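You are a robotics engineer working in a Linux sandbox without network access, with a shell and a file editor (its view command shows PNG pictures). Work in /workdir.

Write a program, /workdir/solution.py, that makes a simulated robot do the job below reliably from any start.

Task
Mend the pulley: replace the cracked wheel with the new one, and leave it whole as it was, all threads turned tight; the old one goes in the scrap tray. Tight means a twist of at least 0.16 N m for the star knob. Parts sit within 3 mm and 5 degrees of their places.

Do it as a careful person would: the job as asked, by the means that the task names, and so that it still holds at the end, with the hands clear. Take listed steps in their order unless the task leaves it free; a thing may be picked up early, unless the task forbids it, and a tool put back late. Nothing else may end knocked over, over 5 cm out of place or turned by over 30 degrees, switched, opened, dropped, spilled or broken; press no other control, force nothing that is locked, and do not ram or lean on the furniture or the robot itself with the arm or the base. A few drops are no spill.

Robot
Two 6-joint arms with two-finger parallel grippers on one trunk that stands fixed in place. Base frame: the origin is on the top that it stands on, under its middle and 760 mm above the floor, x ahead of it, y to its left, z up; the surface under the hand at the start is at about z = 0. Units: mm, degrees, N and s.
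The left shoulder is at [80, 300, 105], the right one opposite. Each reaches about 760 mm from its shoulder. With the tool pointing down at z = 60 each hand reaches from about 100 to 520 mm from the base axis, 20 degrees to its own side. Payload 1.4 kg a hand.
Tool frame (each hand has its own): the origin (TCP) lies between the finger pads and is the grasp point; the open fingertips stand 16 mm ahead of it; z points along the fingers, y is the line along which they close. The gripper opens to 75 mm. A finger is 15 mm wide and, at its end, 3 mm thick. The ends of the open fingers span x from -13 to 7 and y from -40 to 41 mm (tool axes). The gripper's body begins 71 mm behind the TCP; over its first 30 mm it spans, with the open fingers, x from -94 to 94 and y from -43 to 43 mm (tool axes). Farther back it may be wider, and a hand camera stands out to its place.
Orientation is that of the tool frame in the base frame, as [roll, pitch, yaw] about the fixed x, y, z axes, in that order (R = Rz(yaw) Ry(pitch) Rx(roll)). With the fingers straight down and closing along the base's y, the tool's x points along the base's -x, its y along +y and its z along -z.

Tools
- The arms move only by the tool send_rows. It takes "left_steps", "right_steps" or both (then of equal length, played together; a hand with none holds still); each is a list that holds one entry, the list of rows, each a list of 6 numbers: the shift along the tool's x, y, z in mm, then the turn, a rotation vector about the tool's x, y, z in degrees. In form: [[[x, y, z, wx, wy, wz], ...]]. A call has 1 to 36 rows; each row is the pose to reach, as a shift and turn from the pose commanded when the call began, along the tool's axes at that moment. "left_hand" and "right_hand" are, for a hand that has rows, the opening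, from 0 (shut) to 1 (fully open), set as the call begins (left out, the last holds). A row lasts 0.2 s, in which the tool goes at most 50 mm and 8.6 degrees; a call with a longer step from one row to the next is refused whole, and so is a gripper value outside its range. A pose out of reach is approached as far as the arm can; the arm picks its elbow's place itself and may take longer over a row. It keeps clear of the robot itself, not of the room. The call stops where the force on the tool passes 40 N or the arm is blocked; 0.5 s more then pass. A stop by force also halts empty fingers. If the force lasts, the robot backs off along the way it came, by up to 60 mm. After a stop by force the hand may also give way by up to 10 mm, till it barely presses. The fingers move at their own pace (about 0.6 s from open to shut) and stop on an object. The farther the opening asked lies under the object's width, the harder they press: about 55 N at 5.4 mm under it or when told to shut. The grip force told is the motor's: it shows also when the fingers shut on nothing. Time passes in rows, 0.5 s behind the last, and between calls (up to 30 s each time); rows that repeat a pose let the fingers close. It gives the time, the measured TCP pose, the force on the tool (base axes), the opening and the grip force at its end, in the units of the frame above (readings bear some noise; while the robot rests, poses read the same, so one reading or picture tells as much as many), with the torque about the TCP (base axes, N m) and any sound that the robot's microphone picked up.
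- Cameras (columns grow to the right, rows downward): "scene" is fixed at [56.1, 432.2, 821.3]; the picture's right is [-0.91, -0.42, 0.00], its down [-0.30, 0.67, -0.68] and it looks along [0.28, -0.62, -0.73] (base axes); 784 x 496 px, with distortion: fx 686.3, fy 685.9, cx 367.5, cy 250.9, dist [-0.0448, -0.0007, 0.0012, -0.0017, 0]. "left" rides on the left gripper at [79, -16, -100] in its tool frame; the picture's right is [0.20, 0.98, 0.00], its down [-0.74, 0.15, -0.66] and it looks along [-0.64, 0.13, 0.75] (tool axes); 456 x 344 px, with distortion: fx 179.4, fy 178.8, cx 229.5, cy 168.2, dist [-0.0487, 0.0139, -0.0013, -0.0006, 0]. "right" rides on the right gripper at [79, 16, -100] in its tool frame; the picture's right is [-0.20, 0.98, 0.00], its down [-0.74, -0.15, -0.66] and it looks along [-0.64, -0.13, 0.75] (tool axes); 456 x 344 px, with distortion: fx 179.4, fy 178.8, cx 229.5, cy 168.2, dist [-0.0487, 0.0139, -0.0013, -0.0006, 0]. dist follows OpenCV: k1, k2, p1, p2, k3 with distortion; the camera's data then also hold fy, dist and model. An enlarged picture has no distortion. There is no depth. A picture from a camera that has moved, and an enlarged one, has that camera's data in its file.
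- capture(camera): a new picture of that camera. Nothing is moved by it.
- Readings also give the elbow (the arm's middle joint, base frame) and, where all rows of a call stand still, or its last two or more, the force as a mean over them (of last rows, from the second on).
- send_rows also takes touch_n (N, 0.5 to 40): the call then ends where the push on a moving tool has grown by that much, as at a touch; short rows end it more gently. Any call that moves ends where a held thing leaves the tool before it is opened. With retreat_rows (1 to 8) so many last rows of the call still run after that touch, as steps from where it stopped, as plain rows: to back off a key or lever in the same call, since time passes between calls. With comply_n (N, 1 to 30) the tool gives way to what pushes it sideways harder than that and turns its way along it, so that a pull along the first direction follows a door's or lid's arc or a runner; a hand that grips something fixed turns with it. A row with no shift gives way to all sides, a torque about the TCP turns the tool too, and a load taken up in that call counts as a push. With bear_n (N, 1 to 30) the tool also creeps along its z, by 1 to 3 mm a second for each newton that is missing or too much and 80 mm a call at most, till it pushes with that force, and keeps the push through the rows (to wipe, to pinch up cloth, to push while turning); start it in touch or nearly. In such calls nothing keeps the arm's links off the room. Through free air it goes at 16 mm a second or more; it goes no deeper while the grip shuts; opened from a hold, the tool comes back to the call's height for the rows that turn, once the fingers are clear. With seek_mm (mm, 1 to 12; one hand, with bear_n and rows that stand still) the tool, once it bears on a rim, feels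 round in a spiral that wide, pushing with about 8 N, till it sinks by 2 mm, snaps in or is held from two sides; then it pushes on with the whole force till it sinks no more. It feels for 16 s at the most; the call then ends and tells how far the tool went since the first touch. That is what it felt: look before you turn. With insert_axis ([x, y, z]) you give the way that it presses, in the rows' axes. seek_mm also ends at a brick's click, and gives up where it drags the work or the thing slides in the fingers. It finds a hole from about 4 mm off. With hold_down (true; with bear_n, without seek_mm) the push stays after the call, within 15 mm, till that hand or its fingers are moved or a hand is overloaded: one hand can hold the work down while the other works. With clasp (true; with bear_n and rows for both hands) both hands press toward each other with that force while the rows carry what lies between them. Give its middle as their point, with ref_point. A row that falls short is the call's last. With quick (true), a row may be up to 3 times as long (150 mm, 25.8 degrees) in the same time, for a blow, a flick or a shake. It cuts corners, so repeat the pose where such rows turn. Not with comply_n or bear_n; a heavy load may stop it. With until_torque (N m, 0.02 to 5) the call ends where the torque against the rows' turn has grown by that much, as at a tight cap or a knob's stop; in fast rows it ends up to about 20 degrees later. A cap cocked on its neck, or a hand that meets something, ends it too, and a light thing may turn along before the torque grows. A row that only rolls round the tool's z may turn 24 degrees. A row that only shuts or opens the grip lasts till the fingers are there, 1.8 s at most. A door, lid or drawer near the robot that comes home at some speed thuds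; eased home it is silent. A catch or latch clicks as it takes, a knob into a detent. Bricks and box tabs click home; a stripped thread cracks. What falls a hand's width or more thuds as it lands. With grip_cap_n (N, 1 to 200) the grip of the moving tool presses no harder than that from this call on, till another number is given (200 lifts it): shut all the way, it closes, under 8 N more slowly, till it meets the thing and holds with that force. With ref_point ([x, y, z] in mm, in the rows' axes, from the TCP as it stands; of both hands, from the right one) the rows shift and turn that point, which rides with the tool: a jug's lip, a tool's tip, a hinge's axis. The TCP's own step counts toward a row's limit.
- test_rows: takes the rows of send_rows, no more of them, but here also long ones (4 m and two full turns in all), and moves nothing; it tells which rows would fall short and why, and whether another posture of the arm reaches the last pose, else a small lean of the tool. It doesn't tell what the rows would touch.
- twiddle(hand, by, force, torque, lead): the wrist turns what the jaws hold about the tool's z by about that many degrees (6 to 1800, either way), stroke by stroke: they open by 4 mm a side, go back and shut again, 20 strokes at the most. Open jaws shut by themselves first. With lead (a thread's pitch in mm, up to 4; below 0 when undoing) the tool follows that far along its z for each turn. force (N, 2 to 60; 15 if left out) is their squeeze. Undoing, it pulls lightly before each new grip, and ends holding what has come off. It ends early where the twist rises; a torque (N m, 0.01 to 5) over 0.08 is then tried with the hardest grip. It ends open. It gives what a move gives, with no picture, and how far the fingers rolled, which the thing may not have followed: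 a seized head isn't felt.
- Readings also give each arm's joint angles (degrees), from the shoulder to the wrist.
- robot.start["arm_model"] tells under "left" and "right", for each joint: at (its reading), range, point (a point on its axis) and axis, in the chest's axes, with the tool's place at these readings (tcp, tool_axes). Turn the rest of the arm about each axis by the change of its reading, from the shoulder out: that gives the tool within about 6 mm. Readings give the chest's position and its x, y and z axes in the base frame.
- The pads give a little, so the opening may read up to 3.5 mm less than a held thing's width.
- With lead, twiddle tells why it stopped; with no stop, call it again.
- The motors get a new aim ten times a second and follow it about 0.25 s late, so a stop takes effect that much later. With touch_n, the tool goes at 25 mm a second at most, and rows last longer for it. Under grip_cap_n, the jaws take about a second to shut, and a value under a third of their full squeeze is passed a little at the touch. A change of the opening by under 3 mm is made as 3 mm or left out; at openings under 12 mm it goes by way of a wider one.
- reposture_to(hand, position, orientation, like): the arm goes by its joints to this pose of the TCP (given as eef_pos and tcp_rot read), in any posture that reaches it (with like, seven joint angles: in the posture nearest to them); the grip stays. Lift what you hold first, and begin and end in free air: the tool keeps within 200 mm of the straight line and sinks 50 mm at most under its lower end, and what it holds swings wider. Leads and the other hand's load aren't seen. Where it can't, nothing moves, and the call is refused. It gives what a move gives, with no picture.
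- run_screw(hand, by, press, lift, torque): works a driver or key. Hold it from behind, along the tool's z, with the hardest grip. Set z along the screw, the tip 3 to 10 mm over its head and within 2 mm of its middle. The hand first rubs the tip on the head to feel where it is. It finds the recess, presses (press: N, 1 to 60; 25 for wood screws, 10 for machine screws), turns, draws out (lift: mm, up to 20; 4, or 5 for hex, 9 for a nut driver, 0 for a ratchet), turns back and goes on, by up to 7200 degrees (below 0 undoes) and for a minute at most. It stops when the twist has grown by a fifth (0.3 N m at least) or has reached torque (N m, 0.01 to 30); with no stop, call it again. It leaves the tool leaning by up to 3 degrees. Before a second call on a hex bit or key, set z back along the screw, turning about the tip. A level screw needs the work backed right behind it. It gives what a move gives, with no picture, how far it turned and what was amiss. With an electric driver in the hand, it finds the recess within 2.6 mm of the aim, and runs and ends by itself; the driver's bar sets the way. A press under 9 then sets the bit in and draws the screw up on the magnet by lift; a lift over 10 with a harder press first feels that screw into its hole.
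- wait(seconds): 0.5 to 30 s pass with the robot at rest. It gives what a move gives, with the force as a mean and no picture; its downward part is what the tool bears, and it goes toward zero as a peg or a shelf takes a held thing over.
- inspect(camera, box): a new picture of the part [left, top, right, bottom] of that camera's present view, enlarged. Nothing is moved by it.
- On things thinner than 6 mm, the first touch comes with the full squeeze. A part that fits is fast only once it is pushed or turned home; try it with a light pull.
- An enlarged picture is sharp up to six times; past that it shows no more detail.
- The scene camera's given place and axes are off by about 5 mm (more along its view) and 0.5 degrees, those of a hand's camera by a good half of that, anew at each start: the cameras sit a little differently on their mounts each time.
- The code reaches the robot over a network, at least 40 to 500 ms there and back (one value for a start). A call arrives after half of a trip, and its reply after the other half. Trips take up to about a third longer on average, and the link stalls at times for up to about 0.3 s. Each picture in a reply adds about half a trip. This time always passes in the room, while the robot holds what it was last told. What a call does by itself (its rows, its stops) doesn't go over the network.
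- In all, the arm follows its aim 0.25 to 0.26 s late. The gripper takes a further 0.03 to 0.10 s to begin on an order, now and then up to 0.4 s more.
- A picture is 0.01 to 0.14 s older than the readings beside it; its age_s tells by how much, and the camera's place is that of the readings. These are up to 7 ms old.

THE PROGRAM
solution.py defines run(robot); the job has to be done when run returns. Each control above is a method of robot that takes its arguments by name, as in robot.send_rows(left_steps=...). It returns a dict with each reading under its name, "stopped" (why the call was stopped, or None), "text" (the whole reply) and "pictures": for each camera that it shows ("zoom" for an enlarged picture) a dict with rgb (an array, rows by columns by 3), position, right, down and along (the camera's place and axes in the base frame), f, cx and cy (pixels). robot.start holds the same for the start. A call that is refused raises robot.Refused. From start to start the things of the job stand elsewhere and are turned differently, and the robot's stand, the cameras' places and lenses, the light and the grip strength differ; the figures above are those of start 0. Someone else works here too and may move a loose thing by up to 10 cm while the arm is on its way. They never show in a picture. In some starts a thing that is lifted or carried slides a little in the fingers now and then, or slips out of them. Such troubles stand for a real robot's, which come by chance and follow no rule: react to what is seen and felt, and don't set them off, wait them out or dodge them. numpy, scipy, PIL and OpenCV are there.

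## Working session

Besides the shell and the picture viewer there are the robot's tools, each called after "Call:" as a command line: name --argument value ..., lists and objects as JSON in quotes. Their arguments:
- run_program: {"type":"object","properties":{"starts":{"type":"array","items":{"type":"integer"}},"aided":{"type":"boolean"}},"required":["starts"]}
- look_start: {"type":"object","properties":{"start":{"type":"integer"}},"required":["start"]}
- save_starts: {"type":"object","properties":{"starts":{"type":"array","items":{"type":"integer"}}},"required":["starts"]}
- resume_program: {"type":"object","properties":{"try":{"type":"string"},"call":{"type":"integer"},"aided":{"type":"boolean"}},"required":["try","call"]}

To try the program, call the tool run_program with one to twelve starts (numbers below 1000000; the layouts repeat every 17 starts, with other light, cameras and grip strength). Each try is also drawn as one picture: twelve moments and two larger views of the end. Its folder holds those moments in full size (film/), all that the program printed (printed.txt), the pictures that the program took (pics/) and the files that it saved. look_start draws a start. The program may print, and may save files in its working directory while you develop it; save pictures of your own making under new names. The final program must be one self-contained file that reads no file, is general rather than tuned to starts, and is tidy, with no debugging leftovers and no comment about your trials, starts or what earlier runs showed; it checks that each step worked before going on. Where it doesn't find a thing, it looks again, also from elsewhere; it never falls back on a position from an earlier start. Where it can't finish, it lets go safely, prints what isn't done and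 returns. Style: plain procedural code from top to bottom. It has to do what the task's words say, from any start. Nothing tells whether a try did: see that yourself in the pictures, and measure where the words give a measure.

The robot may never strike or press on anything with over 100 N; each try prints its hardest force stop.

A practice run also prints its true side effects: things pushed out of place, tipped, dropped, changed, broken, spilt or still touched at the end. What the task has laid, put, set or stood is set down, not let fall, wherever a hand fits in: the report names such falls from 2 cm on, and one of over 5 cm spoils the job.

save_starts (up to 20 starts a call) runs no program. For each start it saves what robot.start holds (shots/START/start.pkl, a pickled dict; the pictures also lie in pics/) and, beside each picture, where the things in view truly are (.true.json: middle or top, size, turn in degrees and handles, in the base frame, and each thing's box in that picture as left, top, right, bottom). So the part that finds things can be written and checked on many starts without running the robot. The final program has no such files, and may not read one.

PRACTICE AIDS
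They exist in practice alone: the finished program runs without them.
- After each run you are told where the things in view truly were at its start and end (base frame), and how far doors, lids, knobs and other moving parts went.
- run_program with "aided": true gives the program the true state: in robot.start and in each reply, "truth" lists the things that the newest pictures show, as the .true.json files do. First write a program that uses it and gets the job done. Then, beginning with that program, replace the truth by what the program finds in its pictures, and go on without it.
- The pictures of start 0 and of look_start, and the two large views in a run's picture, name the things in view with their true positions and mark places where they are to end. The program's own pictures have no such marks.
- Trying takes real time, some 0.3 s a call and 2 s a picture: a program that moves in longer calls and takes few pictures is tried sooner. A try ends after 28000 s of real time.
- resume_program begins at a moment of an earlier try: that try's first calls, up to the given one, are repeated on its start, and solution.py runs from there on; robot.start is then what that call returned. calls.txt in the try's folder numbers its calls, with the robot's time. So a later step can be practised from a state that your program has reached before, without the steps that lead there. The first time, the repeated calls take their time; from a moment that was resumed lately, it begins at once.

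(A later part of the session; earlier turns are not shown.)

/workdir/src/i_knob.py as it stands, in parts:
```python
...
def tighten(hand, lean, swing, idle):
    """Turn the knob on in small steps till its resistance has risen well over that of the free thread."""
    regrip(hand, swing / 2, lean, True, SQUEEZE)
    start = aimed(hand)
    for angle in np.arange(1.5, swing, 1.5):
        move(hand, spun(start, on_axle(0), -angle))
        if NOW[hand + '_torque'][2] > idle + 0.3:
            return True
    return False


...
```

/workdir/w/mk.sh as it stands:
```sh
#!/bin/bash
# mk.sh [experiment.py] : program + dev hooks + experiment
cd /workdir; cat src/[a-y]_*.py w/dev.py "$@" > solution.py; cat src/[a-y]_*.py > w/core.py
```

View /workdir/runs/014_start102/film.png

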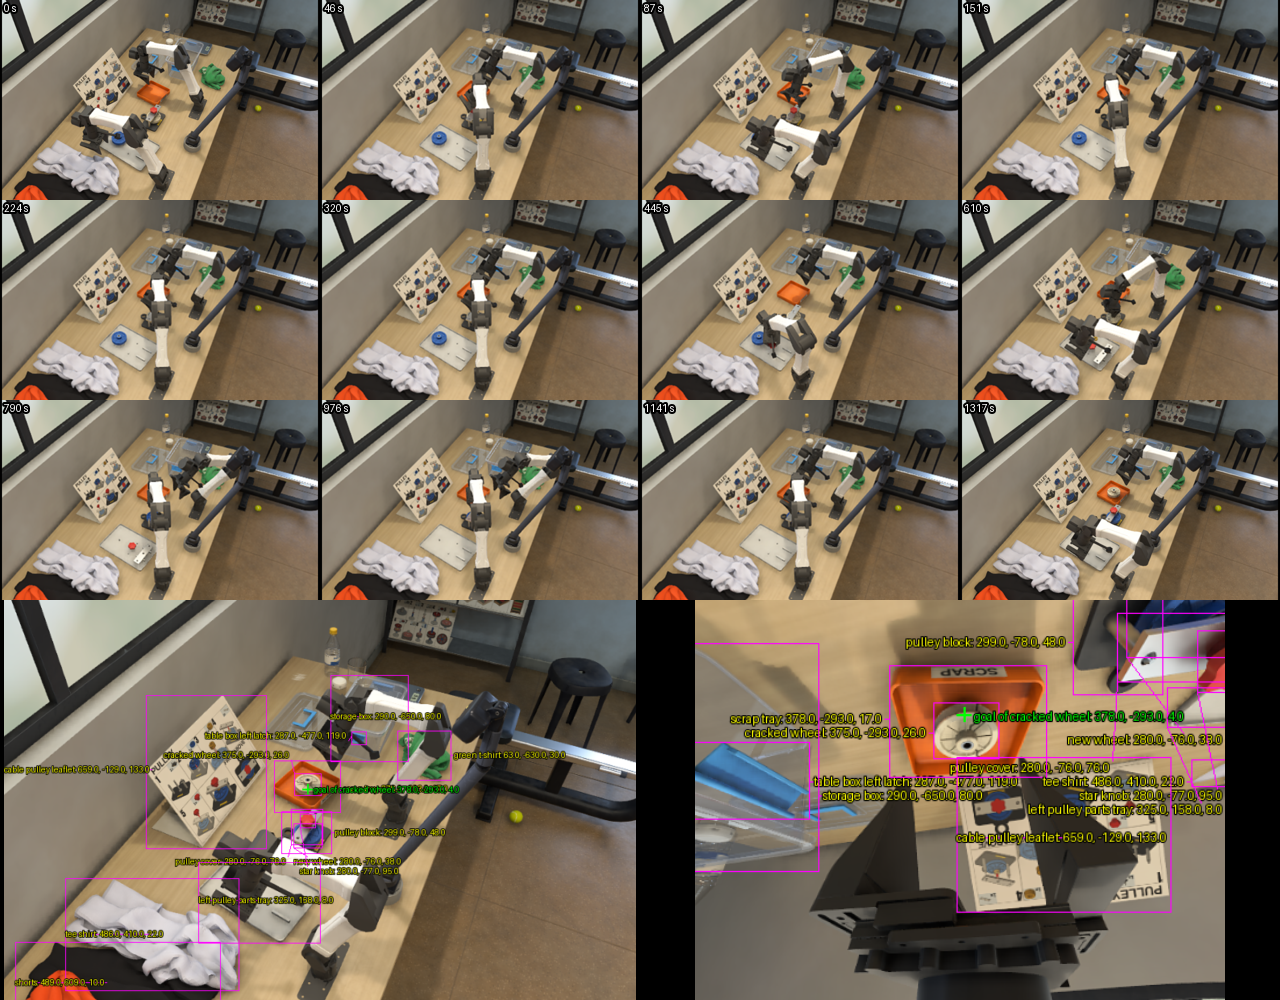

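```bash
cd /workdir; awk '$1>=322 && $1<=336' runs/014_start100/trace.txt | cut -c1-170; echo; awk '$1>=379 && $1<=412' runs/014_start102/trace.txt | cut -c1-170; ls -la --time-style=full-iso runs/014_start100/pics | sed -n '4p;40p;100p;200p'; head -5 runs/014_start100/calls.txt
```

```text
 322  643.8     . l [292.2 32.1 130.9 -48.6 19.4 -0.5] e [ 1.9 -2.7 -3. -0.1 0.1 -0.1] F 1.4 -1.3 0.1 Tz -0.04 g 51.3
 323  643.8    fit #55 left block 0.95 [ 291.6 31.8 0.5 -102.7 0.4] d [-1.4 -0.2 1.1 -0.2 -0.5 -0.2]
 324  643.8    fit #56 left old wheel 0.88 [ 291.1 32.3 17.3 -102.7 1. ] d [-0.6 0.6 0.8 -0.4 -0.4 -0. ]
 324  643.8   => height_on_axle left new wheel 16.78
 324  643.8  STEP bring left spacer block
 325  645.9  take left spacer
 325  645.9   reach_for left spacer [294.8 210. 20.6 -51.5 20. 0. ]
 325  645.9    travel left [294.8 210. 20.6 -51.5 20. 0. ] 47
 326  650.9     . l [296.4 211.9 68.9 -50.9 20.1 0.3] e [ 1.8 2.1 2.7 0.1 -0.3 0.7] F 1.5 -1.1 0.5 Tz 0.04 g 47.3
 327  650.9    fit #57 left spacer 0.21 [ 289.6 225. -1.6 -110.2 0.1] d [-8. 18.5 -3.3 0.3 0.3 0. ]
 327  650.9      not painted spacer
 327  650.9   MISHAP the spacer is not where it was
 327  650.9  find spacer
 327  650.9   travel right [ 260. -299.9 170. 0. 20. 0. ] 75
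 328  655.0    . r [ 264.1 -298.1 170.9 -0.3 20.5 0.6] e [ 4.2 1.6 1. 0.5 -0.5 -0.2] F 0.1 0.1 -1.5 Tz -0.05 g 75.1
 328  655.0   travel left [213.9 239.4 170. -21.5 20. 0. ] 75
 329  658.3    . l [214. 238. 170.6 -22.1 20.3 0.2] e [ 0.1 -1.7 0.7 -0. -0.3 -0.6] F 0.8 0.4 1.0 Tz -0.02 g 75.1
 330  658.3   fit #58 left spacer 1.00 [360. 217.2 -4.6 0. 2.4] d [ 4. -0.8 -4.6 0.5 2.4 0. ]
 330  658.3   fit #58 left spacer 0.76 [283.6 263.1 4.8 0. 4.4] d [ 5. -0.6 4.8 0.5 4.4 0. ]
 330  658.3     not painted spacer
 330  658.3   fit #58 left spacer 0.00 [210.5 213.6 0. 0. 0. ] d [0. 0. 0. 0. 0. 0.]
 330  658.3     not painted spacer
 330  658.3   travel left [273.3 241.1 170. -15.5 20. -0. ] 75
 331  660.8    . l [268. 243.9 168.5 -16. 19.3 -0.1] e [-5.4 2.8 -1.2 0.1 0.7 -0.6] F -1.6 -0.7 -2.3 Tz -0.04 g 75.1
 332  660.8   fit #59 left spacer 0.96 [355. 219.5 -0.2 0. 0.3] d [-5.3 2.4 4.4 -0.2 -2.3 -0. ]
 332  660.8  take left spacer
 332  660.8   reach_for left spacer [350.6 220.7 18.6 -15.3 20. -0. ]
 332  660.8    travel left [350.6 220.7 18.6 -15.3 20. -0. ] 47
 333  665.1     . l [352.7 218.5 54.9 -15.9 19.5 -0.2] e [ 2.2 -2.2 -0.4 -0.1 0.5 -0.7] F 1.4 -0.9 1.5 Tz -0.04 g 46.9
 334  665.1    fit #60 left spacer 0.99 [348.8 217.7 1.9 0. 0.2] d [-6.2 -1.8 2.2 -0.5 -0.2 0. ]
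 334  665.1    close_in left [344.4 218.9 20.8 -15.3 20. -0. ]
 335  667.3     . l [347.6 219. 38.3 -15.6 19.8 0.1] e [ 0.8 0.4 0.1 0.2 0.5 -0.8] F 2.0 0.1 1.5 Tz 0.01 g 46.9
 336  668.9     . l [344.5 219.7 30.9 -15.5 19.8 0.1] e [ 0.1 1.3 1.2 0.1 0.5 -0.7] F 0.8 0.0 1.1 Tz -0.03 g 46.9

 379  815.8    fit #65 left spacer 0.83 [274.3 -82.6 61.1 -93.7 0.1] d [ 0.3 -0.2 0.3 -0.1 0. -0. ]
 379  815.8   => height_on_axle left spacer 60.30
 379  815.8  STEP bring left cover block
 380  818.7  take left cover
 380  818.7   reach_for left cover [ 220.5 179.3 24.3 -100.4 20. 0. ]
 380  818.7    travel left [ 220.5 179.3 24.3 -100.4 20. 0. ] 58
 381  823.8     . l [ 222.9 179.7 65.6 -100.1 19.5 0.4] e [ 2.4 0.5 -0.3 0.5 -0.4 0.4] F 1.1 -1.9 0.2 Tz 0.06 g 58.2
 382  823.8    fit #66 left cover 0.93 [ 219.9 175.7 11.8 -100.1 1.7] d [ 0.3 0.9 -0.1 0.1 0.8 0.2]
 382  823.8    close_in left [ 220.6 180.2 24.2 -100.1 20. 0. ]
 383  826.8     . l [ 219. 182.5 44.8 -100. 19.4 -0.1] e [-2.4 2.4 -0.1 0.7 0.1 0.3] F -0.9 0.0 1.0 Tz 0.05 g 58.2
 384  828.7     . l [ 220.7 180.7 34.1 -100.2 19.6 0.2] e [-2. 2.1 -0.4 0.8 -0.2 0.2] F -0.4 0.5 1.2 Tz 0.06 g 58.2
 385  830.2     . l [ 220.3 181.1 29.7 -100. 19.7 -0.2] e [-2.4 2.8 0.2 0.8 0.3 0.3] F -0.5 -0.9 0.0 Tz 0.04 g 58.2
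 386  831.7     . l [ 221.3 179.8 27.4 -100.2 19.8 -0.1] e [-1.8 2.1 0.8 0.7 0.2 0.1] F 0.2 -0.4 1.6 Tz 0.04 g 58.2
 387  833.2     . l [ 220.7 179.8 25.3 -100.2 19.8 -0.1] e [-1.9 1.7 1.1 0.6 0.3 0.1] F 0.3 -0.2 1.0 Tz 0.02 g 58.2
 387  833.2    => close_in 1.04
 388  835.7   . l [ 220.4 179.3 24.3 -100.4 19.8 0.1] e [-0.3 -0.6 -1.1 0.6 0.1 -0.1] F 1.3 0.0 0.9 Tz -0.02 g 35.8
 388  835.7   draw_up left 12
 389  837.2    . l [ 221.2 179.9 24.8 -100.1 19.9 0.2] e [ 0.5 0. -2.6 0.5 0.1 0.2] F -0.6 -1.4 -3.2 Tz 0.02 g 35.8
 390  838.6    . l [ 221.1 179.4 26.4 -100.3 19.9 0.3] e [ 0.3 -0.6 -3. 0.4 -0. 0. ] F -0.5 0.2 -2.7 Tz 0.01 g 35.8
 391  840.1    . l [ 220.6 179.3 28.6 -100.4 19.9 0.4] e [-0.1 -0.6 -2.8 0.4 -0.1 0. ] F 0.9 -0.4 -2.4 Tz -0.02 g 35.8
 392  841.6    . l [ 221.2 179.5 30.5 -100.4 19.9 0.4] e [ 0.5 -0.4 -2.9 0.4 -0.1 0. ] F 0.2 0.6 -1.5 Tz 0.0 g 35.8
 393  843.1    . l [ 221.5 179.1 34.6 -100.4 19.9 0.4] e [ 0.8 -0.7 -2.9 0.4 -0.1 0. ] F -0.2 -0.1 -2.5 Tz 0.01 g 35.8
 393  843.1   => draw_up True
 393  843.1  mount left cover
 393  843.1   travel left [273.7 -78.9 123.2 -94.4 19.8 1.9]
 394  843.1    !! ['stopped in row 4 (left hand): the held thing left the tool; the commanded pose is now the measured one']
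 396  850.4    . l [ 229.6 126.8 63.4 -100. 20.4 0.5] e [-0.1 -0.2 0.1 0. -0. 0.1] F -0.8 0.4 -0.3 Tz 0.01 g 0.0
 396  850.4   MISHAP the cover slipped out of the fingers
 396  850.4  find cover
 396  850.4   travel right [ 260.2 -300.2 170. 0. 20. 0. ] 75
 397  853.7    . r [ 261.3 -300. 168.6 0.8 20.7 0.4] e [ 1. 0.2 -1.3 0.3 -0.7 1. ] F 0.9 0.6 -0.1 Tz 0.05 g 75.0
 397  853.7   travel left [167. 188.1 170. -46.3 20. -0. ] 75
 398  857.5    . l [168.5 186.2 170.4 -47. 20.6 -0.3] e [ 1.6 -1.8 0.4 -0.6 -0.3 -0.8] F 1.1 -0.4 1.1 Tz 0.02 g 74.7
 399  857.5   fit #67 left cover 0.98 [235.7 160. 11.7 79.4 0.1] d [-8. 6.4 11.7 0.1 -0. 1.4]
 399  857.5   fit #67 left cover 0.98 [235.7 160. 11.7 79.4 0.1] d [-4.8 22.5 11.7 0.1 -0. 1.4]
 399  857.5   fit #67 left cover 0.56 [257.7 209.9 -4.8 72.4 10.9] d [ 4.3 -2.4 -4.8 -10.6 -2.4 -8.1]
 399  857.5   fit #67 left cover 0.71 [190.6 141.5 2.7 78.7 5.8] d [-13.3 1. 2.7 -3.7 -4.5 0.8]
 399  857.5   fit #67 left cover 0.53 [227.1 101.4 8.6 79.7 1.2] d [-7. 5.6 8.6 0.3 -1.2 -1.2]
 399  857.5   travel left [165.3 216.1 170. -38.5 20. -0. ] 75
 400  861.5    . l [164. 216.5 170.3 -38.7 20.6 -0.2] e [-1.3 0.4 0.4 -0.5 -0.4 -0.1] F -0.5 -0.6 1.1 Tz -0.01 g 74.7
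 401  861.5   fit #68 left cover 0.99 [236.1 160.6 11. 79.4 0.1] d [ 0.5 0.5 -0.7 -0.2 0. -0. ]
 401  861.5  take left cover
 401  861.5   reach_for left cover [ 236.7 163.7 23.7 -100.6 15. 0. ]
 401  861.5    travel left [ 236.7 163.7 23.7 -100.6 15. 0. ] 58
 402  866.5     . l [ 236.8 165.6 65.1 -100.2 14.8 0.5] e [-0. 2. -0.4 0.2 -0.5 0.6] F -1.3 0.8 -1.2 Tz 0.02 g 59.7
 403  866.5    fit #69 left cover 0.97 [231.3 159.7 11.3 79.1 0.5] d [-4.8 -0.9 0.3 0.1 0.5 -0.3]
 403  866.5    close_in left [ 231.9 162.8 24. -100.9 15. 0. ]
 404  869.6     . l [ 232.8 164.5 45.8 -100.6 14.5 -0.4] e [-0.6 0.9 1.2 0.6 -0. 0.5] F 0.4 -0.3 1.1 Tz 0.0 g 59.7
 405  871.5     . l [ 232.1 164.6 33.9 -100.8 14.6 -0.2] e [-0.8 2.1 0.3 0.8 -0.2 0.4] F 1.2 0.3 1.8 Tz 0.03 g 59.7
 406  873.2     . l [ 232.2 162.9 28.6 -101.1 14.8 -0.1] e [-0.6 1.6 0. 0.7 -0.2 0.1] F 0.4 0.5 0.3 Tz 0.0 g 59.7
 407  874.7     . l [ 232.3 163.1 26.6 -100.9 14.8 -0.2] e [-0.4 2. 0.4 0.6 -0.1 0.3] F -0.2 -0.3 1.3 Tz 0.02 g 59.7
 408  876.2     . l [ 232.1 162.8 23.4 -101. 14.8 -0.2] e [-0.5 1.9 -0.2 0.7 -0. 0.1] F 1.0 -0.4 0.9 Tz 0.02 g 59.7
 408  876.2    => close_in -0.60
 409  878.6   . l [ 231. 162.6 22.9 -101.2 14.9 -0.2] e [-1.1 -0.4 -0.5 0.5 0. -0.1] F 1.5 0.3 2.0 Tz 0.04 g 35.8
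 409  878.6   draw_up left 12
 410  880.1    . l [ 231.2 162.4 23.3 -101.2 14.9 -0.1] e [-0.9 -0.7 -2.1 0.5 -0. -0. ] F 0.5 0.5 -3.1 Tz 0.0 g 35.8
 411  881.6    . l [ 231.9 161.5 26. -101.4 15.2 0.2] e [-0.1 -1.6 -1.4 0.2 -0.3 -0.2] F 1.2 0.1 -2.4 Tz -0.01 g 35.8
 412  883.1    . l [ 232.1 161.9 28. -101.2 15.1 0.2] e [-0. -1.1 -1.4 0.3 -0.3 0. ] F -0.1 0.0 -2.9 Tz -0.01 g 35.8
-rw-r--r-- 1 agent agent    275 1970-01-01 00:00:00.000000000 +0000 000_left.json
-rw-r--r-- 1 agent agent    197 1970-01-01 00:00:00.000000000 +0000 049_zoom.json
-rw-r--r-- 1 agent agent    194 1970-01-01 00:00:00.000000000 +0000 305_zoom.json
-rw-r--r-- 1 agent agent    194 1970-01-01 00:00:00.000000000 +0000 561_zoom.json
1 6.4 s wait
2 9.5 s send_rows
3 13.7 s send_rows
4 13.8 s inspect
5 20.5 s send_rows
```

```bash
cd /workdir; for s in 100 101 102; do echo == $s; grep -E "=> (watch|lower|height|calib)" runs/014_start$s/trace.txt | sed 's/  */ /g; s/=> //; s/left //; s/height_on_axle/h/' | cut -d' ' -f4- | tr '\n' ';'; echo; awk '/ tighten /{f=1} /=> tighten/{f=0} f&&/\. l/' runs/014_start$s/trace.txt | grep -o "Tz [-0-9.]*" | cut -c4- | tr '\n' ' '; grep " tighten " runs/014_start$s/trace.txt; awk '/ unscrew /{f=1} f&&/twist left/{getline; print; n++} n>1{exit}' runs/014_start$s/trace.txt; done
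```

```text
== 100
calibrate (({}, [ 309.1 -14.4 21.8 -107.6 6.5]), ({}, [ 312.6 -7.6 12.7 -107.5 6.6]), ({}, [ 303.4 -13.5 10.9 -108.1 6.2]), ({}, [ 304.9 -10.8 9.3 -107.9 6. ])) [ 293.6 9.9 -7.1 -102.7 2.3] [ 292.5 32.9 0. -102.8 0. ];h knob 80.64;h knob 83.22;h knob 85.72;h knob 88.26;lower 1.79;lower 4.60;lower -4.32;lower -0.34;watch new wheel [ -0.9 -2. 114. 62. 0.1];watch new wheel [ 0.6 0.3 98. 61.9 0.4];lower 0.71;h new wheel 16.78;watch spacer [ 0.5 -0.9 116.3 68.9 0.8];watch spacer [ 1.1 -0.1 97.5 69. 0.7];watch spacer [ 0.6 -0.2 96.1 68.7 0.8];lower -0.41;h spacer 60.35;watch cover [ -1.3 1.1 123.7 0.4 0.7];watch cover [-0. 0.5 98.4 0.4 0.3];lower -1.00;h cover 72.41;watch knob [ -2.7 2.4 118.5 -116.5 0.9];watch knob [ 0.2 0.6 96.7 -117. 0.3];lower -0.90;h knob 88.71;h knob 89.58;h knob 86.85;h knob 84.68;h knob 81.88;h knob 81.02;h knob 80.46;
-0.02 -0.04 -0.03 -0.02 -0.05 0.0 0.0 0.19 0.25 0.28 0.27 0.28 0.32 0.33 0.33 0.34 0.32 0.36 0.63  538 1087.2   tighten left 20 60 0.07
 559 1114.2   => tighten True
  73  157.5    . l [287.8 31.5 105.2 9.8 20.7 0.5] e [ 2. -0.2 -0.2 0.2 -0.2 -0.9] F 0.2 2.4 -0.2 Tz -0.09 g 41.8
  76  169.0    . l [289.1 31.5 107.7 9.6 20.7 0.3] e [ 3.2 0.1 1.2 0.4 -0.7 -1. ] F 1.6 2.4 0.5 Tz -0.08 g 42.2
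== 101
calibrate (({}, [182. -74.3 13.2 -85.9 3.3]), ({}, [188.7 -70.6 8.2 -85.7 2.2]), ({}, [187.8 -72.2 7.9 -85.9 2.4]), ({}, [186.4 -70.4 8.4 -85.8 2.5])) [185.5 -53.2 -2.5 -87.3 0.5] [182.7 -53.8 0. -86.9 0. ];h knob 81.27;h knob 83.80;h knob 86.12;h knob 88.56;lower 1.67;lower -0.34;lower 0.28;lower -0.18;watch new wheel [ -1.4 -0.6 114.8 40.4 0.5];watch new wheel [ 0.4 0. 97.9 40.2 0.3];lower -0.45;h new wheel 16.67;watch spacer [ -0.9 1. 118.6 0.6 0.2];watch spacer [ 0.5 -0.3 98.6 0.3 0.7];lower -0.94;h spacer 60.18;watch cover [ -1.2 0.5 123.9 -0.2 0.4];watch cover [ 1.3 -0.6 98.9 -0.6 0.2];watch cover [ 0.2 -0.8 96.3 -0.4 0.5];lower -0.09;h cover 72.78;watch knob [ -3.6 1.4 117.9 -87.9 1.2];watch knob [ 1.1 0.1 97.7 -88.6 0.5];watch knob [ 0.4 -1.1 96.6 -88.7 0.3];watch knob [ 0.4 -1.1 96.6 -88.7 0.4];watch knob [ 0.6 -1. 96.8 -88.6 0.4];lower -0.72;h knob 88.92;h knob 90.03;h knob 87.47;h knob 85.14;h knob 82.45;h knob 81.82;h knob 80.87;
-0.04 -0.03 -0.04 0.11 0.23 0.3 0.26 0.3 0.33 0.32 0.36 0.36 0.32 0.54  550 1073.4   tighten left 20 60 0.08
 566 1093.6   => tighten True
  73  152.4    . l [176.2 -53. 106.3 -11.9 20.1 -0.3] e [-0.9 -0.2 -0.1 -0.3 -0.1 -1. ] F 1.0 -2.3 -0.1 Tz -0.05 g 41.2
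  76  164.4    . l [177.8 -53.1 108.1 -12. 20.5 -0.4] e [ 1.1 -0. 1. -0.5 -0.5 -1.1] F 0.1 1.1 1.3 Tz -0.07 g 41.4
== 102
calibrate (({}, [279.8 -91.8 3.3 -97.3 2.1]), ({}, [282.6 -88. 1.6 -97. 2.9]), ({}, [274.2 -89.5 3.8 -97.7 2. ]), ({}, [271.8 -88.3 1.8 -97.5 1.1])) [284.2 -63.3 9.5 -94.3 2.9] [274.1 -82. 0. -93.8 0. ];h knob 80.87;h knob 83.44;h knob 85.80;h knob 88.44;lower 1.76;lower 3.59;lower 2.00;lower -0.03;watch new wheel [ -2.1 -2. 112.5 58.7 0.2];watch new wheel [ 0.5 0.8 95.3 58.6 0.3];lower 62.93;lower -1.11;h new wheel 16.70;watch spacer [ 0.4 -2.3 118.4 -33.8 0.4];watch spacer [ 0.6 -0.3 98.3 -34. 0.6];lower 0.02;h spacer 60.30;watch cover [ 1. -1.4 124. 179.9 0.3];watch cover [ 0.9 -1.3 95.8 179.9 0.9];watch cover [ -1. -0.1 95.6 180. 0.4];watch cover [ -0. 0.8 97.6 -179.9 0.2];lower -0.60;h cover 71.85;watch knob [ 3.3 -1.3 116.8 -70.3 1. ];watch knob [ 0.4 0. 95.7 -70.5 0.7];lower -0.50;h knob 89.61;h knob 89.60;h knob 87.09;h knob 84.68;h knob 82.19;h knob 81.15;h knob 80.73;
-0.07 0.0 -0.07 0.06 0.27 0.26 0.29 0.31 0.33 0.34 0.38  574 1281.9   tighten left 20 60 0.07
 587 1302.7   => tighten True
  75  176.6    . l [272.4 -84. 105.5 -1.4 20. 0.7] e [ 4. -0.4 0.6 0.1 0. -0.3] F 0.9 6.4 0.0 Tz -0.09 g 41.0
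  78  187.7    . l [267.1 -83.2 107.3 -2.2 18.8 0.2] e [-1.6 -0.4 0.2 0.1 1.2 -1.2] F -1.6 3.2 -0.4 Tz -0.07 g 41.2
```

```bash
cd /workdir; sed -i 's/> idle + 0.3:/> idle + 0.27:/' src/i_knob.py; w/mk.sh; python3 -c "import solution"; (for i in $(seq 1 20); do sleep 120; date; top -bn1 | head -12 | tail -7; done > /tmp/top.log 2>&1 &)
```

```text
(no output)
```

Call:
run_program --starts '[103,104,105,106,107,108,109,110,111,112,113,114]'

```text
start 103: the program ran to its end; ended at 1119 s after 566 calls; force stops 0; side effects: none; picture: runs/015_start103/film.png
truly, at the start (base frame, mm): pulley block middle [222.0, -42.0, 48.0], turned -71.0 degrees; new wheel middle [413.0, 194.0, 26.0], turned -90.0 degrees; pulley cover middle [204.0, -48.0, 76.0], turned -71.0 degrees; star knob middle [204.0, -48.0, 95.0], turned -71.0 degrees; cracked wheel middle [204.0, -48.0, 38.0], turned -71.0 degrees; scrap tray top [364.0, -259.0, 4.0], turned -91.0 degrees; scrap tray middle [364.0, -259.0, 17.0], turned -91.0 degrees; table box left latch middle [287.0, -427.0, 119.0], turned to 148.0 degrees (shut 0.0, open 150.0); left pulley parts tray middle [338.0, 194.0, 8.0], turned -90.0 degrees; tee shirt middle [486.0, 460.0, 22.0], its own corners (two of the hem, then the upper outer ends) [[741.0, 346.0, 3.0], [740.0, 509.0, 9.0], [396.0, 555.0, 35.0], [385.0, 353.0, 46.0]], the middle of its top edge [265.0, 464.0, 8.0], 34% lying open; storage box middle [290.0, -600.0, 80.0], turned -89.0 degrees; cable pulley leaflet middle [645.0, -73.0, 133.0], turned -97.0 degrees; table box carry handle middle [537.0, -590.0, 18.0], turned to -0.0 degrees (shut 0.0, open 92.0); box lid middle [550.0, -590.0, 7.0], turned -92.0 degrees; shorts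 middle [489.0, 659.0, 10.0], its own corners (two of the hem, then the upper outer ends) [[227.0, 756.0, 2.0], [277.0, 525.0, 2.0], [742.0, 588.0, 14.0], [687.0, 786.0, 2.0]], the middle of its top edge [722.0, 670.0, 6.0], 49% lying open
truly, at the end (base frame, mm): pulley block middle [222.0, -43.0, 48.0], turned -71.0 degrees; new wheel middle [204.0, -49.0, 38.0], turned -140.0 degrees; pulley cover middle [205.0, -49.0, 76.0], turned -71.0 degrees; star knob middle [204.0, -49.0, 95.0], turned -54.0 degrees; cracked wheel middle [364.0, -260.0, 26.0], turned -125.0 degrees; scrap tray top [364.0, -259.0, 4.0], turned -91.0 degrees; table box left latch middle [287.0, -427.0, 119.0], turned to 148.0 degrees (shut 0.0, open 150.0); scrap tray middle [364.0, -259.0, 17.0], turned -91.0 degrees; left pulley parts tray middle [337.0, 192.0, 8.0], turned -90.0 degrees; storage box middle [290.0, -600.0, 80.0], turned -89.0 degrees; tee shirt middle [486.0, 460.0, 22.0], its own corners (two of the hem, then the upper outer ends) [[741.0, 346.0, 3.0], [740.0, 509.0, 9.0], [396.0, 555.0, 35.0], [385.0, 353.0, 46.0]], the middle of its top edge [265.0, 464.0, 8.0], 34% lying open; green t-shirt middle [63.0, -580.0, 30.0], its own corners (two of the hem, then the upper outer ends) [[-14.0, -559.0, 2.0], [52.0, -609.0, 5.0], [51.0, -666.0, 1.0], [8.0, -491.0, 1.0]], the middle of its top edge [162.0, -605.0, 9.0], 18% lying open; table box carry handle middle [537.0, -590.0, 18.0], turned to -0.0 degrees (shut 0.0, open 92.0); box lid middle [550.0, -590.0, 7.0], turned -92.0 degrees; cable pulley leaflet middle [645.0, -73.0, 133.0], turned -97.0 degrees
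truly, parts that move: table box left latch turns from 0 (shut) to 150 (open) degrees: 148 at the start, 148 to 148 on the way, 148 at the end; table box carry handle turns from 0 (shut) to 92 (open) degrees: -0 at the start, -0 to -0 on the way, -0 at the end
Trying again: the spacer is not where it was.
The pulley is mended.
wall 3183 t 1119.0 calls 566

start 104: the program ran to its end; ended at 1109 s after 556 calls; force stops 0; side effects: none; picture: runs/015_start104/film.png
truly, at the start (base frame, mm): pulley block middle [326.0, 4.0, 48.0], turned -110.0 degrees; new wheel middle [365.0, 229.0, 26.0], turned -88.0 degrees; pulley cover middle [308.0, 11.0, 76.0], turned -110.0 degrees; star knob middle [308.0, 11.0, 95.0], turned -110.0 degrees; cracked wheel middle [308.0, 11.0, 38.0], turned -110.0 degrees; scrap tray top [336.0, -211.0, 4.0], turned -76.0 degrees; scrap tray middle [336.0, -211.0, 17.0], turned -76.0 degrees; table box left latch middle [237.0, -377.0, 119.0], turned to 148.0 degrees (shut 0.0, open 150.0); left pulley parts tray middle [290.0, 225.0, 8.0], turned -88.0 degrees; tee shirt middle [436.0, 510.0, 22.0], its own corners (two of the hem, then the upper outer ends) [[691.0, 396.0, 3.0], [690.0, 559.0, 9.0], [346.0, 605.0, 35.0], [335.0, 403.0, 46.0]], the middle of its top edge [215.0, 514.0, 8.0], 34% lying open; table box carry handle middle [487.0, -540.0, 18.0], turned to -0.0 degrees (shut 0.0, open 92.0); box lid middle [500.0, -540.0, 7.0], turned -92.0 degrees; storage box middle [240.0, -550.0, 80.0], turned -89.0 degrees; cable pulley leaflet middle [588.0, -15.0, 133.0], turned -82.0 degrees; shorts middle [439.0, 709.0, 10.0], its own corners (two of the hem, then the upper outer ends) [[177.0,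 806.0, 2.0], [227.0, 575.0, 2.0], [692.0, 638.0, 14.0], [637.0, 836.0, 2.0]], the middle of its top edge [672.0, 720.0, 6.0], 49% lying open
truly, at the end (base frame, mm): pulley block middle [326.0, 4.0, 48.0], turned -110.0 degrees; new wheel middle [307.0, 11.0, 38.0], turned -124.0 degrees; pulley cover middle [308.0, 10.0, 76.0], turned -110.0 degrees; star knob middle [308.0, 11.0, 95.0], turned -97.0 degrees; cracked wheel middle [335.0, -211.0, 26.0], turned -144.0 degrees; scrap tray top [336.0, -211.0, 4.0], turned -76.0 degrees; table box left latch middle [237.0, -377.0, 119.0], turned to 148.0 degrees (shut 0.0, open 150.0); left pulley parts tray middle [290.0, 225.0, 8.0], turned -88.0 degrees; scrap tray middle [336.0, -211.0, 17.0], turned -76.0 degrees; storage box middle [240.0, -550.0, 80.0], turned -89.0 degrees; tee shirt middle [436.0, 510.0, 22.0], its own corners (two of the hem, then the upper outer ends) [[691.0, 396.0, 3.0], [690.0, 559.0, 9.0], [346.0, 605.0, 35.0], [335.0, 403.0, 46.0]], the middle of its top edge [215.0, 514.0, 8.0], 34% lying open; table box carry handle middle [487.0, -540.0, 18.0], turned to -0.0 degrees (shut 0.0, open 92.0); green t-shirt middle [13.0, -530.0, 30.0], its own corners (two of the hem, then the upper outer ends) [[-64.0, -509.0, 2.0], [2.0, -559.0, 5.0], [1.0, -616.0, 1.0], [-42.0, -441.0, 1.0]], the middle of its top edge [112.0, -555.0, 9.0], 18% lying open; box lid middle [500.0, -540.0, 7.0], turned -92.0 degrees; cable pulley leaflet middle [588.0, -15.0, 133.0], turned -82.0 degrees
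truly, parts that move: table box left latch turns from 0 (shut) to 150 (open) degrees: 148 at the start, 148 to 148 on the way, 148 at the end; table box carry handle turns from 0 (shut) to 92 (open) degrees: -0 at the start, -0 to -0 on the way, -0 at the end; table box right latch turns from 0 (shut) to 150 (open) degrees: 148 at the start, 148 to 148 on the way, 148 at the end
Trying again: the spacer slipped out of the fingers.
The pulley is mended.
wall 3179 t 1109.0 calls 556

start 105: the program ran to its end; ended at 1191 s after 537 calls; force stops 0; side effects: none; picture: runs/015_start105/film.png
truly, at the start (base frame, mm): pulley block middle [306.0, 21.0, 48.0], turned -76.0 degrees; new wheel middle [353.0, 231.0, 26.0], turned -91.0 degrees; pulley cover middle [287.0, 16.0, 76.0], turned -76.0 degrees; star knob middle [287.0, 16.0, 95.0], turned -76.0 degrees; cracked wheel middle [287.0, 16.0, 38.0], turned -76.0 degrees; scrap tray top [272.0, -201.0, 4.0], turned -87.0 degrees; table box left latch middle [237.0, -377.0, 119.0], turned to 148.0 degrees (shut 0.0, open 150.0); left pulley parts tray middle [278.0, 232.0, 8.0], turned -91.0 degrees; scrap tray middle [272.0, -201.0, 17.0], turned -87.0 degrees; tee shirt middle [436.0, 510.0, 22.0], its own corners (two of the hem, then the upper outer ends) [[691.0, 396.0, 3.0], [690.0, 559.0, 9.0], [346.0, 605.0, 35.0], [335.0, 403.0, 46.0]], the middle of its top edge [215.0, 514.0, 8.0], 34% lying open; table box carry handle middle [487.0, -540.0, 18.0], turned to -0.0 degrees (shut 0.0, open 92.0); box lid middle [500.0, -540.0, 7.0], turned -92.0 degrees; storage box middle [240.0, -550.0, 80.0], turned -89.0 degrees; cable pulley leaflet middle [583.0, 41.0, 133.0], turned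 -80.0 degrees; shorts middle [439.0, 709.0, 10.0], its own corners (two of the hem, then the upper outer ends) [[177.0, 806.0, 2.0], [227.0, 575.0, 2.0], [692.0, 638.0, 14.0], [637.0, 836.0, 2.0]], the middle of its top edge [672.0, 720.0, 6.0], 49% lying open
truly, at the end (base frame, mm): pulley block middle [303.0, 22.0, 48.0], turned -75.0 degrees; new wheel middle [284.0, 17.0, 38.0], turned -128.0 degrees; pulley cover middle [285.0, 17.0, 76.0], turned -75.0 degrees; star knob middle [285.0, 17.0, 95.0], turned -51.0 degrees; cracked wheel middle [272.0, -202.0, 26.0], turned -106.0 degrees; scrap tray top [272.0, -201.0, 4.0], turned -87.0 degrees; table box left latch middle [237.0, -377.0, 119.0], turned to 148.0 degrees (shut 0.0, open 150.0); left pulley parts tray middle [278.0, 232.0, 8.0], turned -91.0 degrees; scrap tray middle [272.0, -201.0, 17.0], turned -87.0 degrees; storage box middle [240.0, -550.0, 80.0], turned -89.0 degrees; tee shirt middle [436.0, 510.0, 22.0], its own corners (two of the hem, then the upper outer ends) [[691.0, 396.0, 3.0], [690.0, 559.0, 9.0], [346.0, 605.0, 35.0], [335.0, 403.0, 46.0]], the middle of its top edge [215.0, 514.0, 8.0], 34% lying open; green t-shirt middle [13.0, -530.0, 30.0], its own corners (two of the hem, then the upper outer ends) [[-64.0, -509.0, 2.0], [2.0, -559.0, 5.0], [1.0, -616.0, 1.0], [-42.0, -441.0, 1.0]], the middle of its top edge [112.0, -555.0, 9.0], 18% lying open; table box carry handle middle [487.0, -540.0, 18.0], turned to -0.0 degrees (shut 0.0, open 92.0); box lid middle [500.0, -540.0, 7.0], turned -92.0 degrees; cable pulley leaflet middle [583.0, 41.0, 133.0], turned -80.0 degrees; table box right latch middle [243.0, -723.0, 119.0], turned to 148.0 degrees (shut 0.0, open 150.0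)
truly, parts that move: table box left latch turns from 0 (shut) to 150 (open) degrees: 148 at the start, 148 to 148 on the way, 148 at the end; table box carry handle turns from 0 (shut) to 92 (open) degrees: -0 at the start, -0 to -0 on the way, -0 at the end; table box right latch turns from 0 (shut) to 150 (open) degrees: 148 at the start, 148 to 148 on the way, 148 at the end
The pulley is mended.
wall 3368 t 1190.5 calls 537

start 106: the program ran to its end; ended at 1181 s after 571 calls; force stops 0; side effects: none; picture: runs/015_start106/film.png
truly, at the start (base frame, mm): pulley block middle [389.0, -43.0, 48.0], turned -104.0 degrees; new wheel middle [396.0, 225.0, 26.0], turned -81.0 degrees; pulley cover middle [370.0, -38.0, 76.0], turned -104.0 degrees; star knob middle [370.0, -38.0, 95.0], turned -104.0 degrees; cracked wheel middle [370.0, -38.0, 38.0], turned -104.0 degrees; scrap tray top [374.0, -246.0, 4.0], turned -87.0 degrees; scrap tray middle [374.0, -246.0, 17.0], turned -87.0 degrees; left pulley parts tray middle [322.0, 214.0, 8.0], turned -81.0 degrees; table box left latch middle [287.0, -427.0, 119.0], turned to 148.0 degrees (shut 0.0, open 150.0); tee shirt middle [486.0, 460.0, 22.0], its own corners (two of the hem, then the upper outer ends) [[741.0, 346.0, 3.0], [740.0, 509.0, 9.0], [396.0, 555.0, 35.0], [385.0, 353.0, 46.0]], the middle of its top edge [265.0, 464.0, 8.0], 34% lying open; storage box middle [290.0, -600.0, 80.0], turned -89.0 degrees; table box carry handle middle [537.0, -590.0, 18.0], turned to -0.0 degrees (shut 0.0, open 92.0); box lid middle [550.0, -590.0, 7.0], turned -92.0 degrees; cable pulley leaflet middle [630.0, -18.0, 133.0], turned -99.0 degrees; shorts middle [489.0,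 659.0, 10.0], its own corners (two of the hem, then the upper outer ends) [[227.0, 756.0, 2.0], [277.0, 525.0, 2.0], [742.0, 588.0, 14.0], [687.0, 786.0, 2.0]], the middle of its top edge [722.0, 670.0, 6.0], 49% lying open
truly, at the end (base frame, mm): pulley block middle [383.0, -41.0, 48.0], turned -103.0 degrees; new wheel middle [364.0, -37.0, 38.0], turned -120.0 degrees; brass spacer middle [364.0, -37.0, 66.0], turned -136.0 degrees; pulley cover middle [365.0, -36.0, 76.0], turned -102.0 degrees; star knob middle [364.0, -37.0, 95.0], turned -77.0 degrees; cracked wheel middle [373.0, -247.0, 26.0], turned -134.0 degrees; scrap tray top [374.0, -246.0, 4.0], turned -87.0 degrees; table box left latch middle [287.0, -427.0, 119.0], turned to 148.0 degrees (shut 0.0, open 150.0); left pulley parts tray middle [322.0, 214.0, 8.0], turned -81.0 degrees; scrap tray middle [374.0, -246.0, 17.0], turned -87.0 degrees; storage box middle [290.0, -600.0, 80.0], turned -89.0 degrees; tee shirt middle [486.0, 460.0, 22.0], its own corners (two of the hem, then the upper outer ends) [[741.0, 346.0, 3.0], [740.0, 509.0, 9.0], [396.0, 555.0, 35.0], [385.0, 353.0, 46.0]], the middle of its top edge [265.0, 464.0, 8.0], 34% lying open; green t-shirt middle [63.0, -580.0, 30.0], its own corners (two of the hem, then the upper outer ends) [[-14.0, -559.0, 2.0], [52.0, -609.0, 5.0], [51.0, -666.0, 1.0], [8.0, -491.0, 1.0]], the middle of its top edge [162.0, -605.0, 9.0], 18% lying open; table box carry handle middle [537.0, -590.0, 18.0], turned to -0.0 degrees (shut 0.0, open 92.0); box lid middle [550.0, -590.0, 7.0], turned -92.0 degrees
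truly, parts that move: table box left latch turns from 0 (shut) to 150 (open) degrees: 148 at the start, 148 to 148 on the way, 148 at the end; table box carry handle turns from 0 (shut) to 92 (open) degrees: -0 at the start, -0 to -0 on the way, -0 at the end
The pulley is mended.
wall 3182 t 1181.3 calls 571

start 107: the program ran to its end; ended at 1095 s after 551 calls; force stops 0; side effects: none; picture: runs/015_start107/film.png
truly, at the start (base frame, mm): pulley block middle [275.0, 15.0, 48.0], turned -123.0 degrees; new wheel middle [445.0, 265.0, 26.0], turned -84.0 degrees; pulley cover middle [258.0, 25.0, 76.0], turned -123.0 degrees; star knob middle [258.0, 25.0, 95.0], turned -123.0 degrees; cracked wheel middle [258.0, 25.0, 38.0], turned -123.0 degrees; scrap tray top [404.0, -215.0, 4.0], turned -96.0 degrees; table box left latch middle [337.0, -377.0, 119.0], turned to 148.0 degrees (shut 0.0, open 150.0); left pulley parts tray middle [370.0, 258.0, 8.0], turned -84.0 degrees; scrap tray middle [404.0, -215.0, 17.0], turned -96.0 degrees; storage box middle [340.0, -550.0, 80.0], turned -89.0 degrees; tee shirt middle [536.0, 510.0, 22.0], its own corners (two of the hem, then the upper outer ends) [[791.0, 396.0, 3.0], [790.0, 559.0, 9.0], [446.0, 605.0, 35.0], [435.0, 403.0, 46.0]], the middle of its top edge [315.0, 514.0, 8.0], 34% lying open; table box carry handle middle [587.0, -540.0, 18.0], turned to -0.0 degrees (shut 0.0, open 92.0); box lid middle [600.0, -540.0, 7.0], turned -92.0 degrees; green t-shirt middle [113.0, -530.0, 30.0], its own corners (two of the hem, then the upper outer ends) [[36.0, -509.0, 2.0], [102.0, -559.0, 5.0], [101.0, -616.0, 1.0], [58.0, -441.0, 1.0]], the middle of its top edge [212.0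, -555.0, 9.0], 18% lying open; cable pulley leaflet middle [688.0, 9.0, 133.0], turned -104.0 degrees
truly, at the end (base frame, mm): pulley block middle [273.0, 16.0, 48.0], turned -122.0 degrees; new wheel middle [256.0, 27.0, 38.0], turned -135.0 degrees; pulley cover middle [256.0, 26.0, 76.0], turned -122.0 degrees; star knob middle [256.0, 26.0, 95.0], turned -145.0 degrees; cracked wheel middle [404.0, -215.0, 26.0], turned -166.0 degrees; scrap tray top [404.0, -215.0, 4.0], turned -96.0 degrees; table box left latch middle [337.0, -377.0, 119.0], turned to 148.0 degrees (shut 0.0, open 150.0); left pulley parts tray middle [370.0, 258.0, 8.0], turned -84.0 degrees; scrap tray middle [404.0, -215.0, 17.0], turned -96.0 degrees; storage box middle [340.0, -550.0, 80.0], turned -89.0 degrees; green t-shirt middle [113.0, -530.0, 30.0], its own corners (two of the hem, then the upper outer ends) [[36.0, -509.0, 2.0], [102.0, -559.0, 5.0], [101.0, -616.0, 1.0], [58.0, -441.0, 1.0]], the middle of its top edge [212.0, -555.0, 9.0], 18% lying open; tee shirt middle [536.0, 510.0, 22.0], its own corners (two of the hem, then the upper outer ends) [[791.0, 396.0, 3.0], [790.0, 559.0, 9.0], [446.0, 605.0, 35.0], [435.0, 403.0, 46.0]], the middle of its top edge [315.0, 514.0, 8.0], 34% lying open; table box right latch middle [343.0, -723.0, 119.0], turned to 148.0 degrees (shut 0.0, open 150.0); table box carry handle middle [587.0, -540.0, 18.0], turned to -0.0 degrees (shut 0.0, open 92.0); box lid middle [600.0, -540.0, 7.0], turned -92.0 degrees
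truly, parts that move: table box left latch turns from 0 (shut) to 150 (open) degrees: 148 at the start, 148 to 148 on the way, 148 at the end; table box carry handle turns from 0 (shut) to 92 (open) degrees: -0 at the start, -0 to -0 on the way, -0 at the end; table box right latch turns from 0 (shut) to 150 (open) degrees: 148 at the start, 148 to 148 on the way, 148 at the end
The pulley is mended.
wall 3176 t 1094.8 calls 551

start 108: the program ran to its end; ended at 1074 s after 554 calls; force stops 0; side effects: none; picture: runs/015_start108/film.png
truly, at the start (base frame, mm): pulley block middle [247.0, -2.0, 48.0], turned -118.0 degrees; new wheel middle [396.0, 235.0, 26.0], turned -84.0 degrees; pulley cover middle [230.0, 7.0, 76.0], turned -118.0 degrees; star knob middle [230.0, 7.0, 95.0], turned -118.0 degrees; cracked wheel middle [230.0, 7.0, 38.0], turned -118.0 degrees; scrap tray top [319.0, -229.0, 4.0], turned -98.0 degrees; table box left latch middle [287.0, -377.0, 119.0], turned to 148.0 degrees (shut 0.0, open 150.0); left pulley parts tray middle [321.0, 227.0, 8.0], turned -84.0 degrees; scrap tray middle [319.0, -229.0, 17.0], turned -98.0 degrees; tee shirt middle [486.0, 510.0, 22.0], its own corners (two of the hem, then the upper outer ends) [[741.0, 396.0, 3.0], [740.0, 559.0, 9.0], [396.0, 605.0, 35.0], [385.0, 403.0, 46.0]], the middle of its top edge [265.0, 514.0, 8.0], 34% lying open; storage box middle [290.0, -550.0, 80.0], turned -89.0 degrees; table box carry handle middle [537.0, -540.0, 18.0], turned to -0.0 degrees (shut 0.0, open 92.0); box lid middle [550.0, -540.0, 7.0], turned -92.0 degrees; cable pulley leaflet middle [665.0, -14.0, 133.0], turned -85.0 degrees; green t-shirt middle [63.0, -530.0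, 30.0], its own corners (two of the hem, then the upper outer ends) [[-14.0, -509.0, 2.0], [52.0, -559.0, 5.0], [51.0, -616.0, 1.0], [8.0, -441.0, 1.0]], the middle of its top edge [162.0, -555.0, 9.0], 18% lying open; shorts middle [489.0, 709.0, 10.0], its own corners (two of the hem, then the upper outer ends) [[227.0, 806.0, 2.0], [277.0, 575.0, 2.0], [742.0, 638.0, 14.0], [687.0, 836.0, 2.0]], the middle of its top edge [722.0, 720.0, 6.0], 49% lying open
truly, at the end (base frame, mm): pulley block middle [247.0, -2.0, 48.0], turned -118.0 degrees; new wheel middle [230.0, 7.0, 38.0], turned -134.0 degrees; pulley cover middle [230.0, 7.0, 76.0], turned -119.0 degrees; star knob middle [230.0, 7.0, 95.0], turned -92.0 degrees; cracked wheel middle [317.0, -229.0, 26.0], turned -165.0 degrees; scrap tray top [319.0, -229.0, 4.0], turned -98.0 degrees; table box left latch middle [287.0, -377.0, 119.0], turned to 148.0 degrees (shut 0.0, open 150.0); scrap tray middle [319.0, -229.0, 17.0], turned -98.0 degrees; left pulley parts tray middle [321.0, 227.0, 8.0], turned -84.0 degrees; storage box middle [290.0, -550.0, 80.0], turned -89.0 degrees; green t-shirt middle [63.0, -530.0, 30.0], its own corners (two of the hem, then the upper outer ends) [[-14.0, -509.0, 2.0], [52.0, -559.0, 5.0], [51.0, -616.0, 1.0], [8.0, -441.0, 1.0]], the middle of its top edge [162.0, -555.0, 9.0], 18% lying open; tee shirt middle [486.0, 510.0, 22.0], its own corners (two of the hem, then the upper outer ends) [[741.0, 396.0, 3.0], [740.0, 559.0, 9.0], [396.0, 605.0, 35.0], [385.0, 403.0, 46.0]], the middle of its top edge [265.0, 514.0, 8.0], 34% lying open; table box carry handle middle [537.0, -540.0, 18.0], turned to -0.0 degrees (shut 0.0, open 92.0); box lid middle [550.0,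 -540.0, 7.0], turned -92.0 degrees
truly, parts that move: table box left latch turns from 0 (shut) to 150 (open) degrees: 148 at the start, 148 to 148 on the way, 148 at the end; table box carry handle turns from 0 (shut) to 92 (open) degrees: -0 at the start, -0 to -0 on the way, -0 at the end; table box right latch turns from 0 (shut) to 150 (open) degrees: 148 at the start, 148 to 148 on the way, 148 at the end
The pulley is mended.
wall 2959 t 1074.2 calls 554

start 109: the program ran to its end; ended at 1131 s after 551 calls; force stops 0; side effects: none; picture: runs/015_start109/film.png
truly, at the start (base frame, mm): pulley block middle [176.0, 0.0, 48.0], turned -88.0 degrees; new wheel middle [369.0, 202.0, 26.0], turned -89.0 degrees; pulley cover middle [157.0, -1.0, 76.0], turned -88.0 degrees; star knob middle [157.0, -1.0, 95.0], turned -88.0 degrees; cracked wheel middle [157.0, -1.0, 38.0], turned -88.0 degrees; table box left latch middle [237.0, -377.0, 119.0], turned to 148.0 degrees (shut 0.0, open 150.0); left pulley parts tray middle [294.0, 201.0, 8.0], turned -89.0 degrees; scrap tray middle [273.0, -182.0, 17.0], turned -93.0 degrees; tee shirt middle [436.0, 510.0, 22.0], its own corners (two of the hem, then the upper outer ends) [[691.0, 396.0, 3.0], [690.0, 559.0, 9.0], [346.0, 605.0, 35.0], [335.0, 403.0, 46.0]], the middle of its top edge [215.0, 514.0, 8.0], 34% lying open; table box carry handle middle [487.0, -540.0, 18.0], turned to -0.0 degrees (shut 0.0, open 92.0); box lid middle [500.0, -540.0, 7.0], turned -92.0 degrees; storage box middle [240.0, -550.0, 80.0], turned -89.0 degrees; cable pulley leaflet middle [606.0, 9.0, 133.0], turned -98.0 degrees; shorts middle [439.0, 709.0, 10.0], its own corners (two of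 the hem, then the upper outer ends) [[177.0, 806.0, 2.0], [227.0, 575.0, 2.0], [692.0, 638.0, 14.0], [637.0, 836.0, 2.0]], the middle of its top edge [672.0, 720.0, 6.0], 49% lying open
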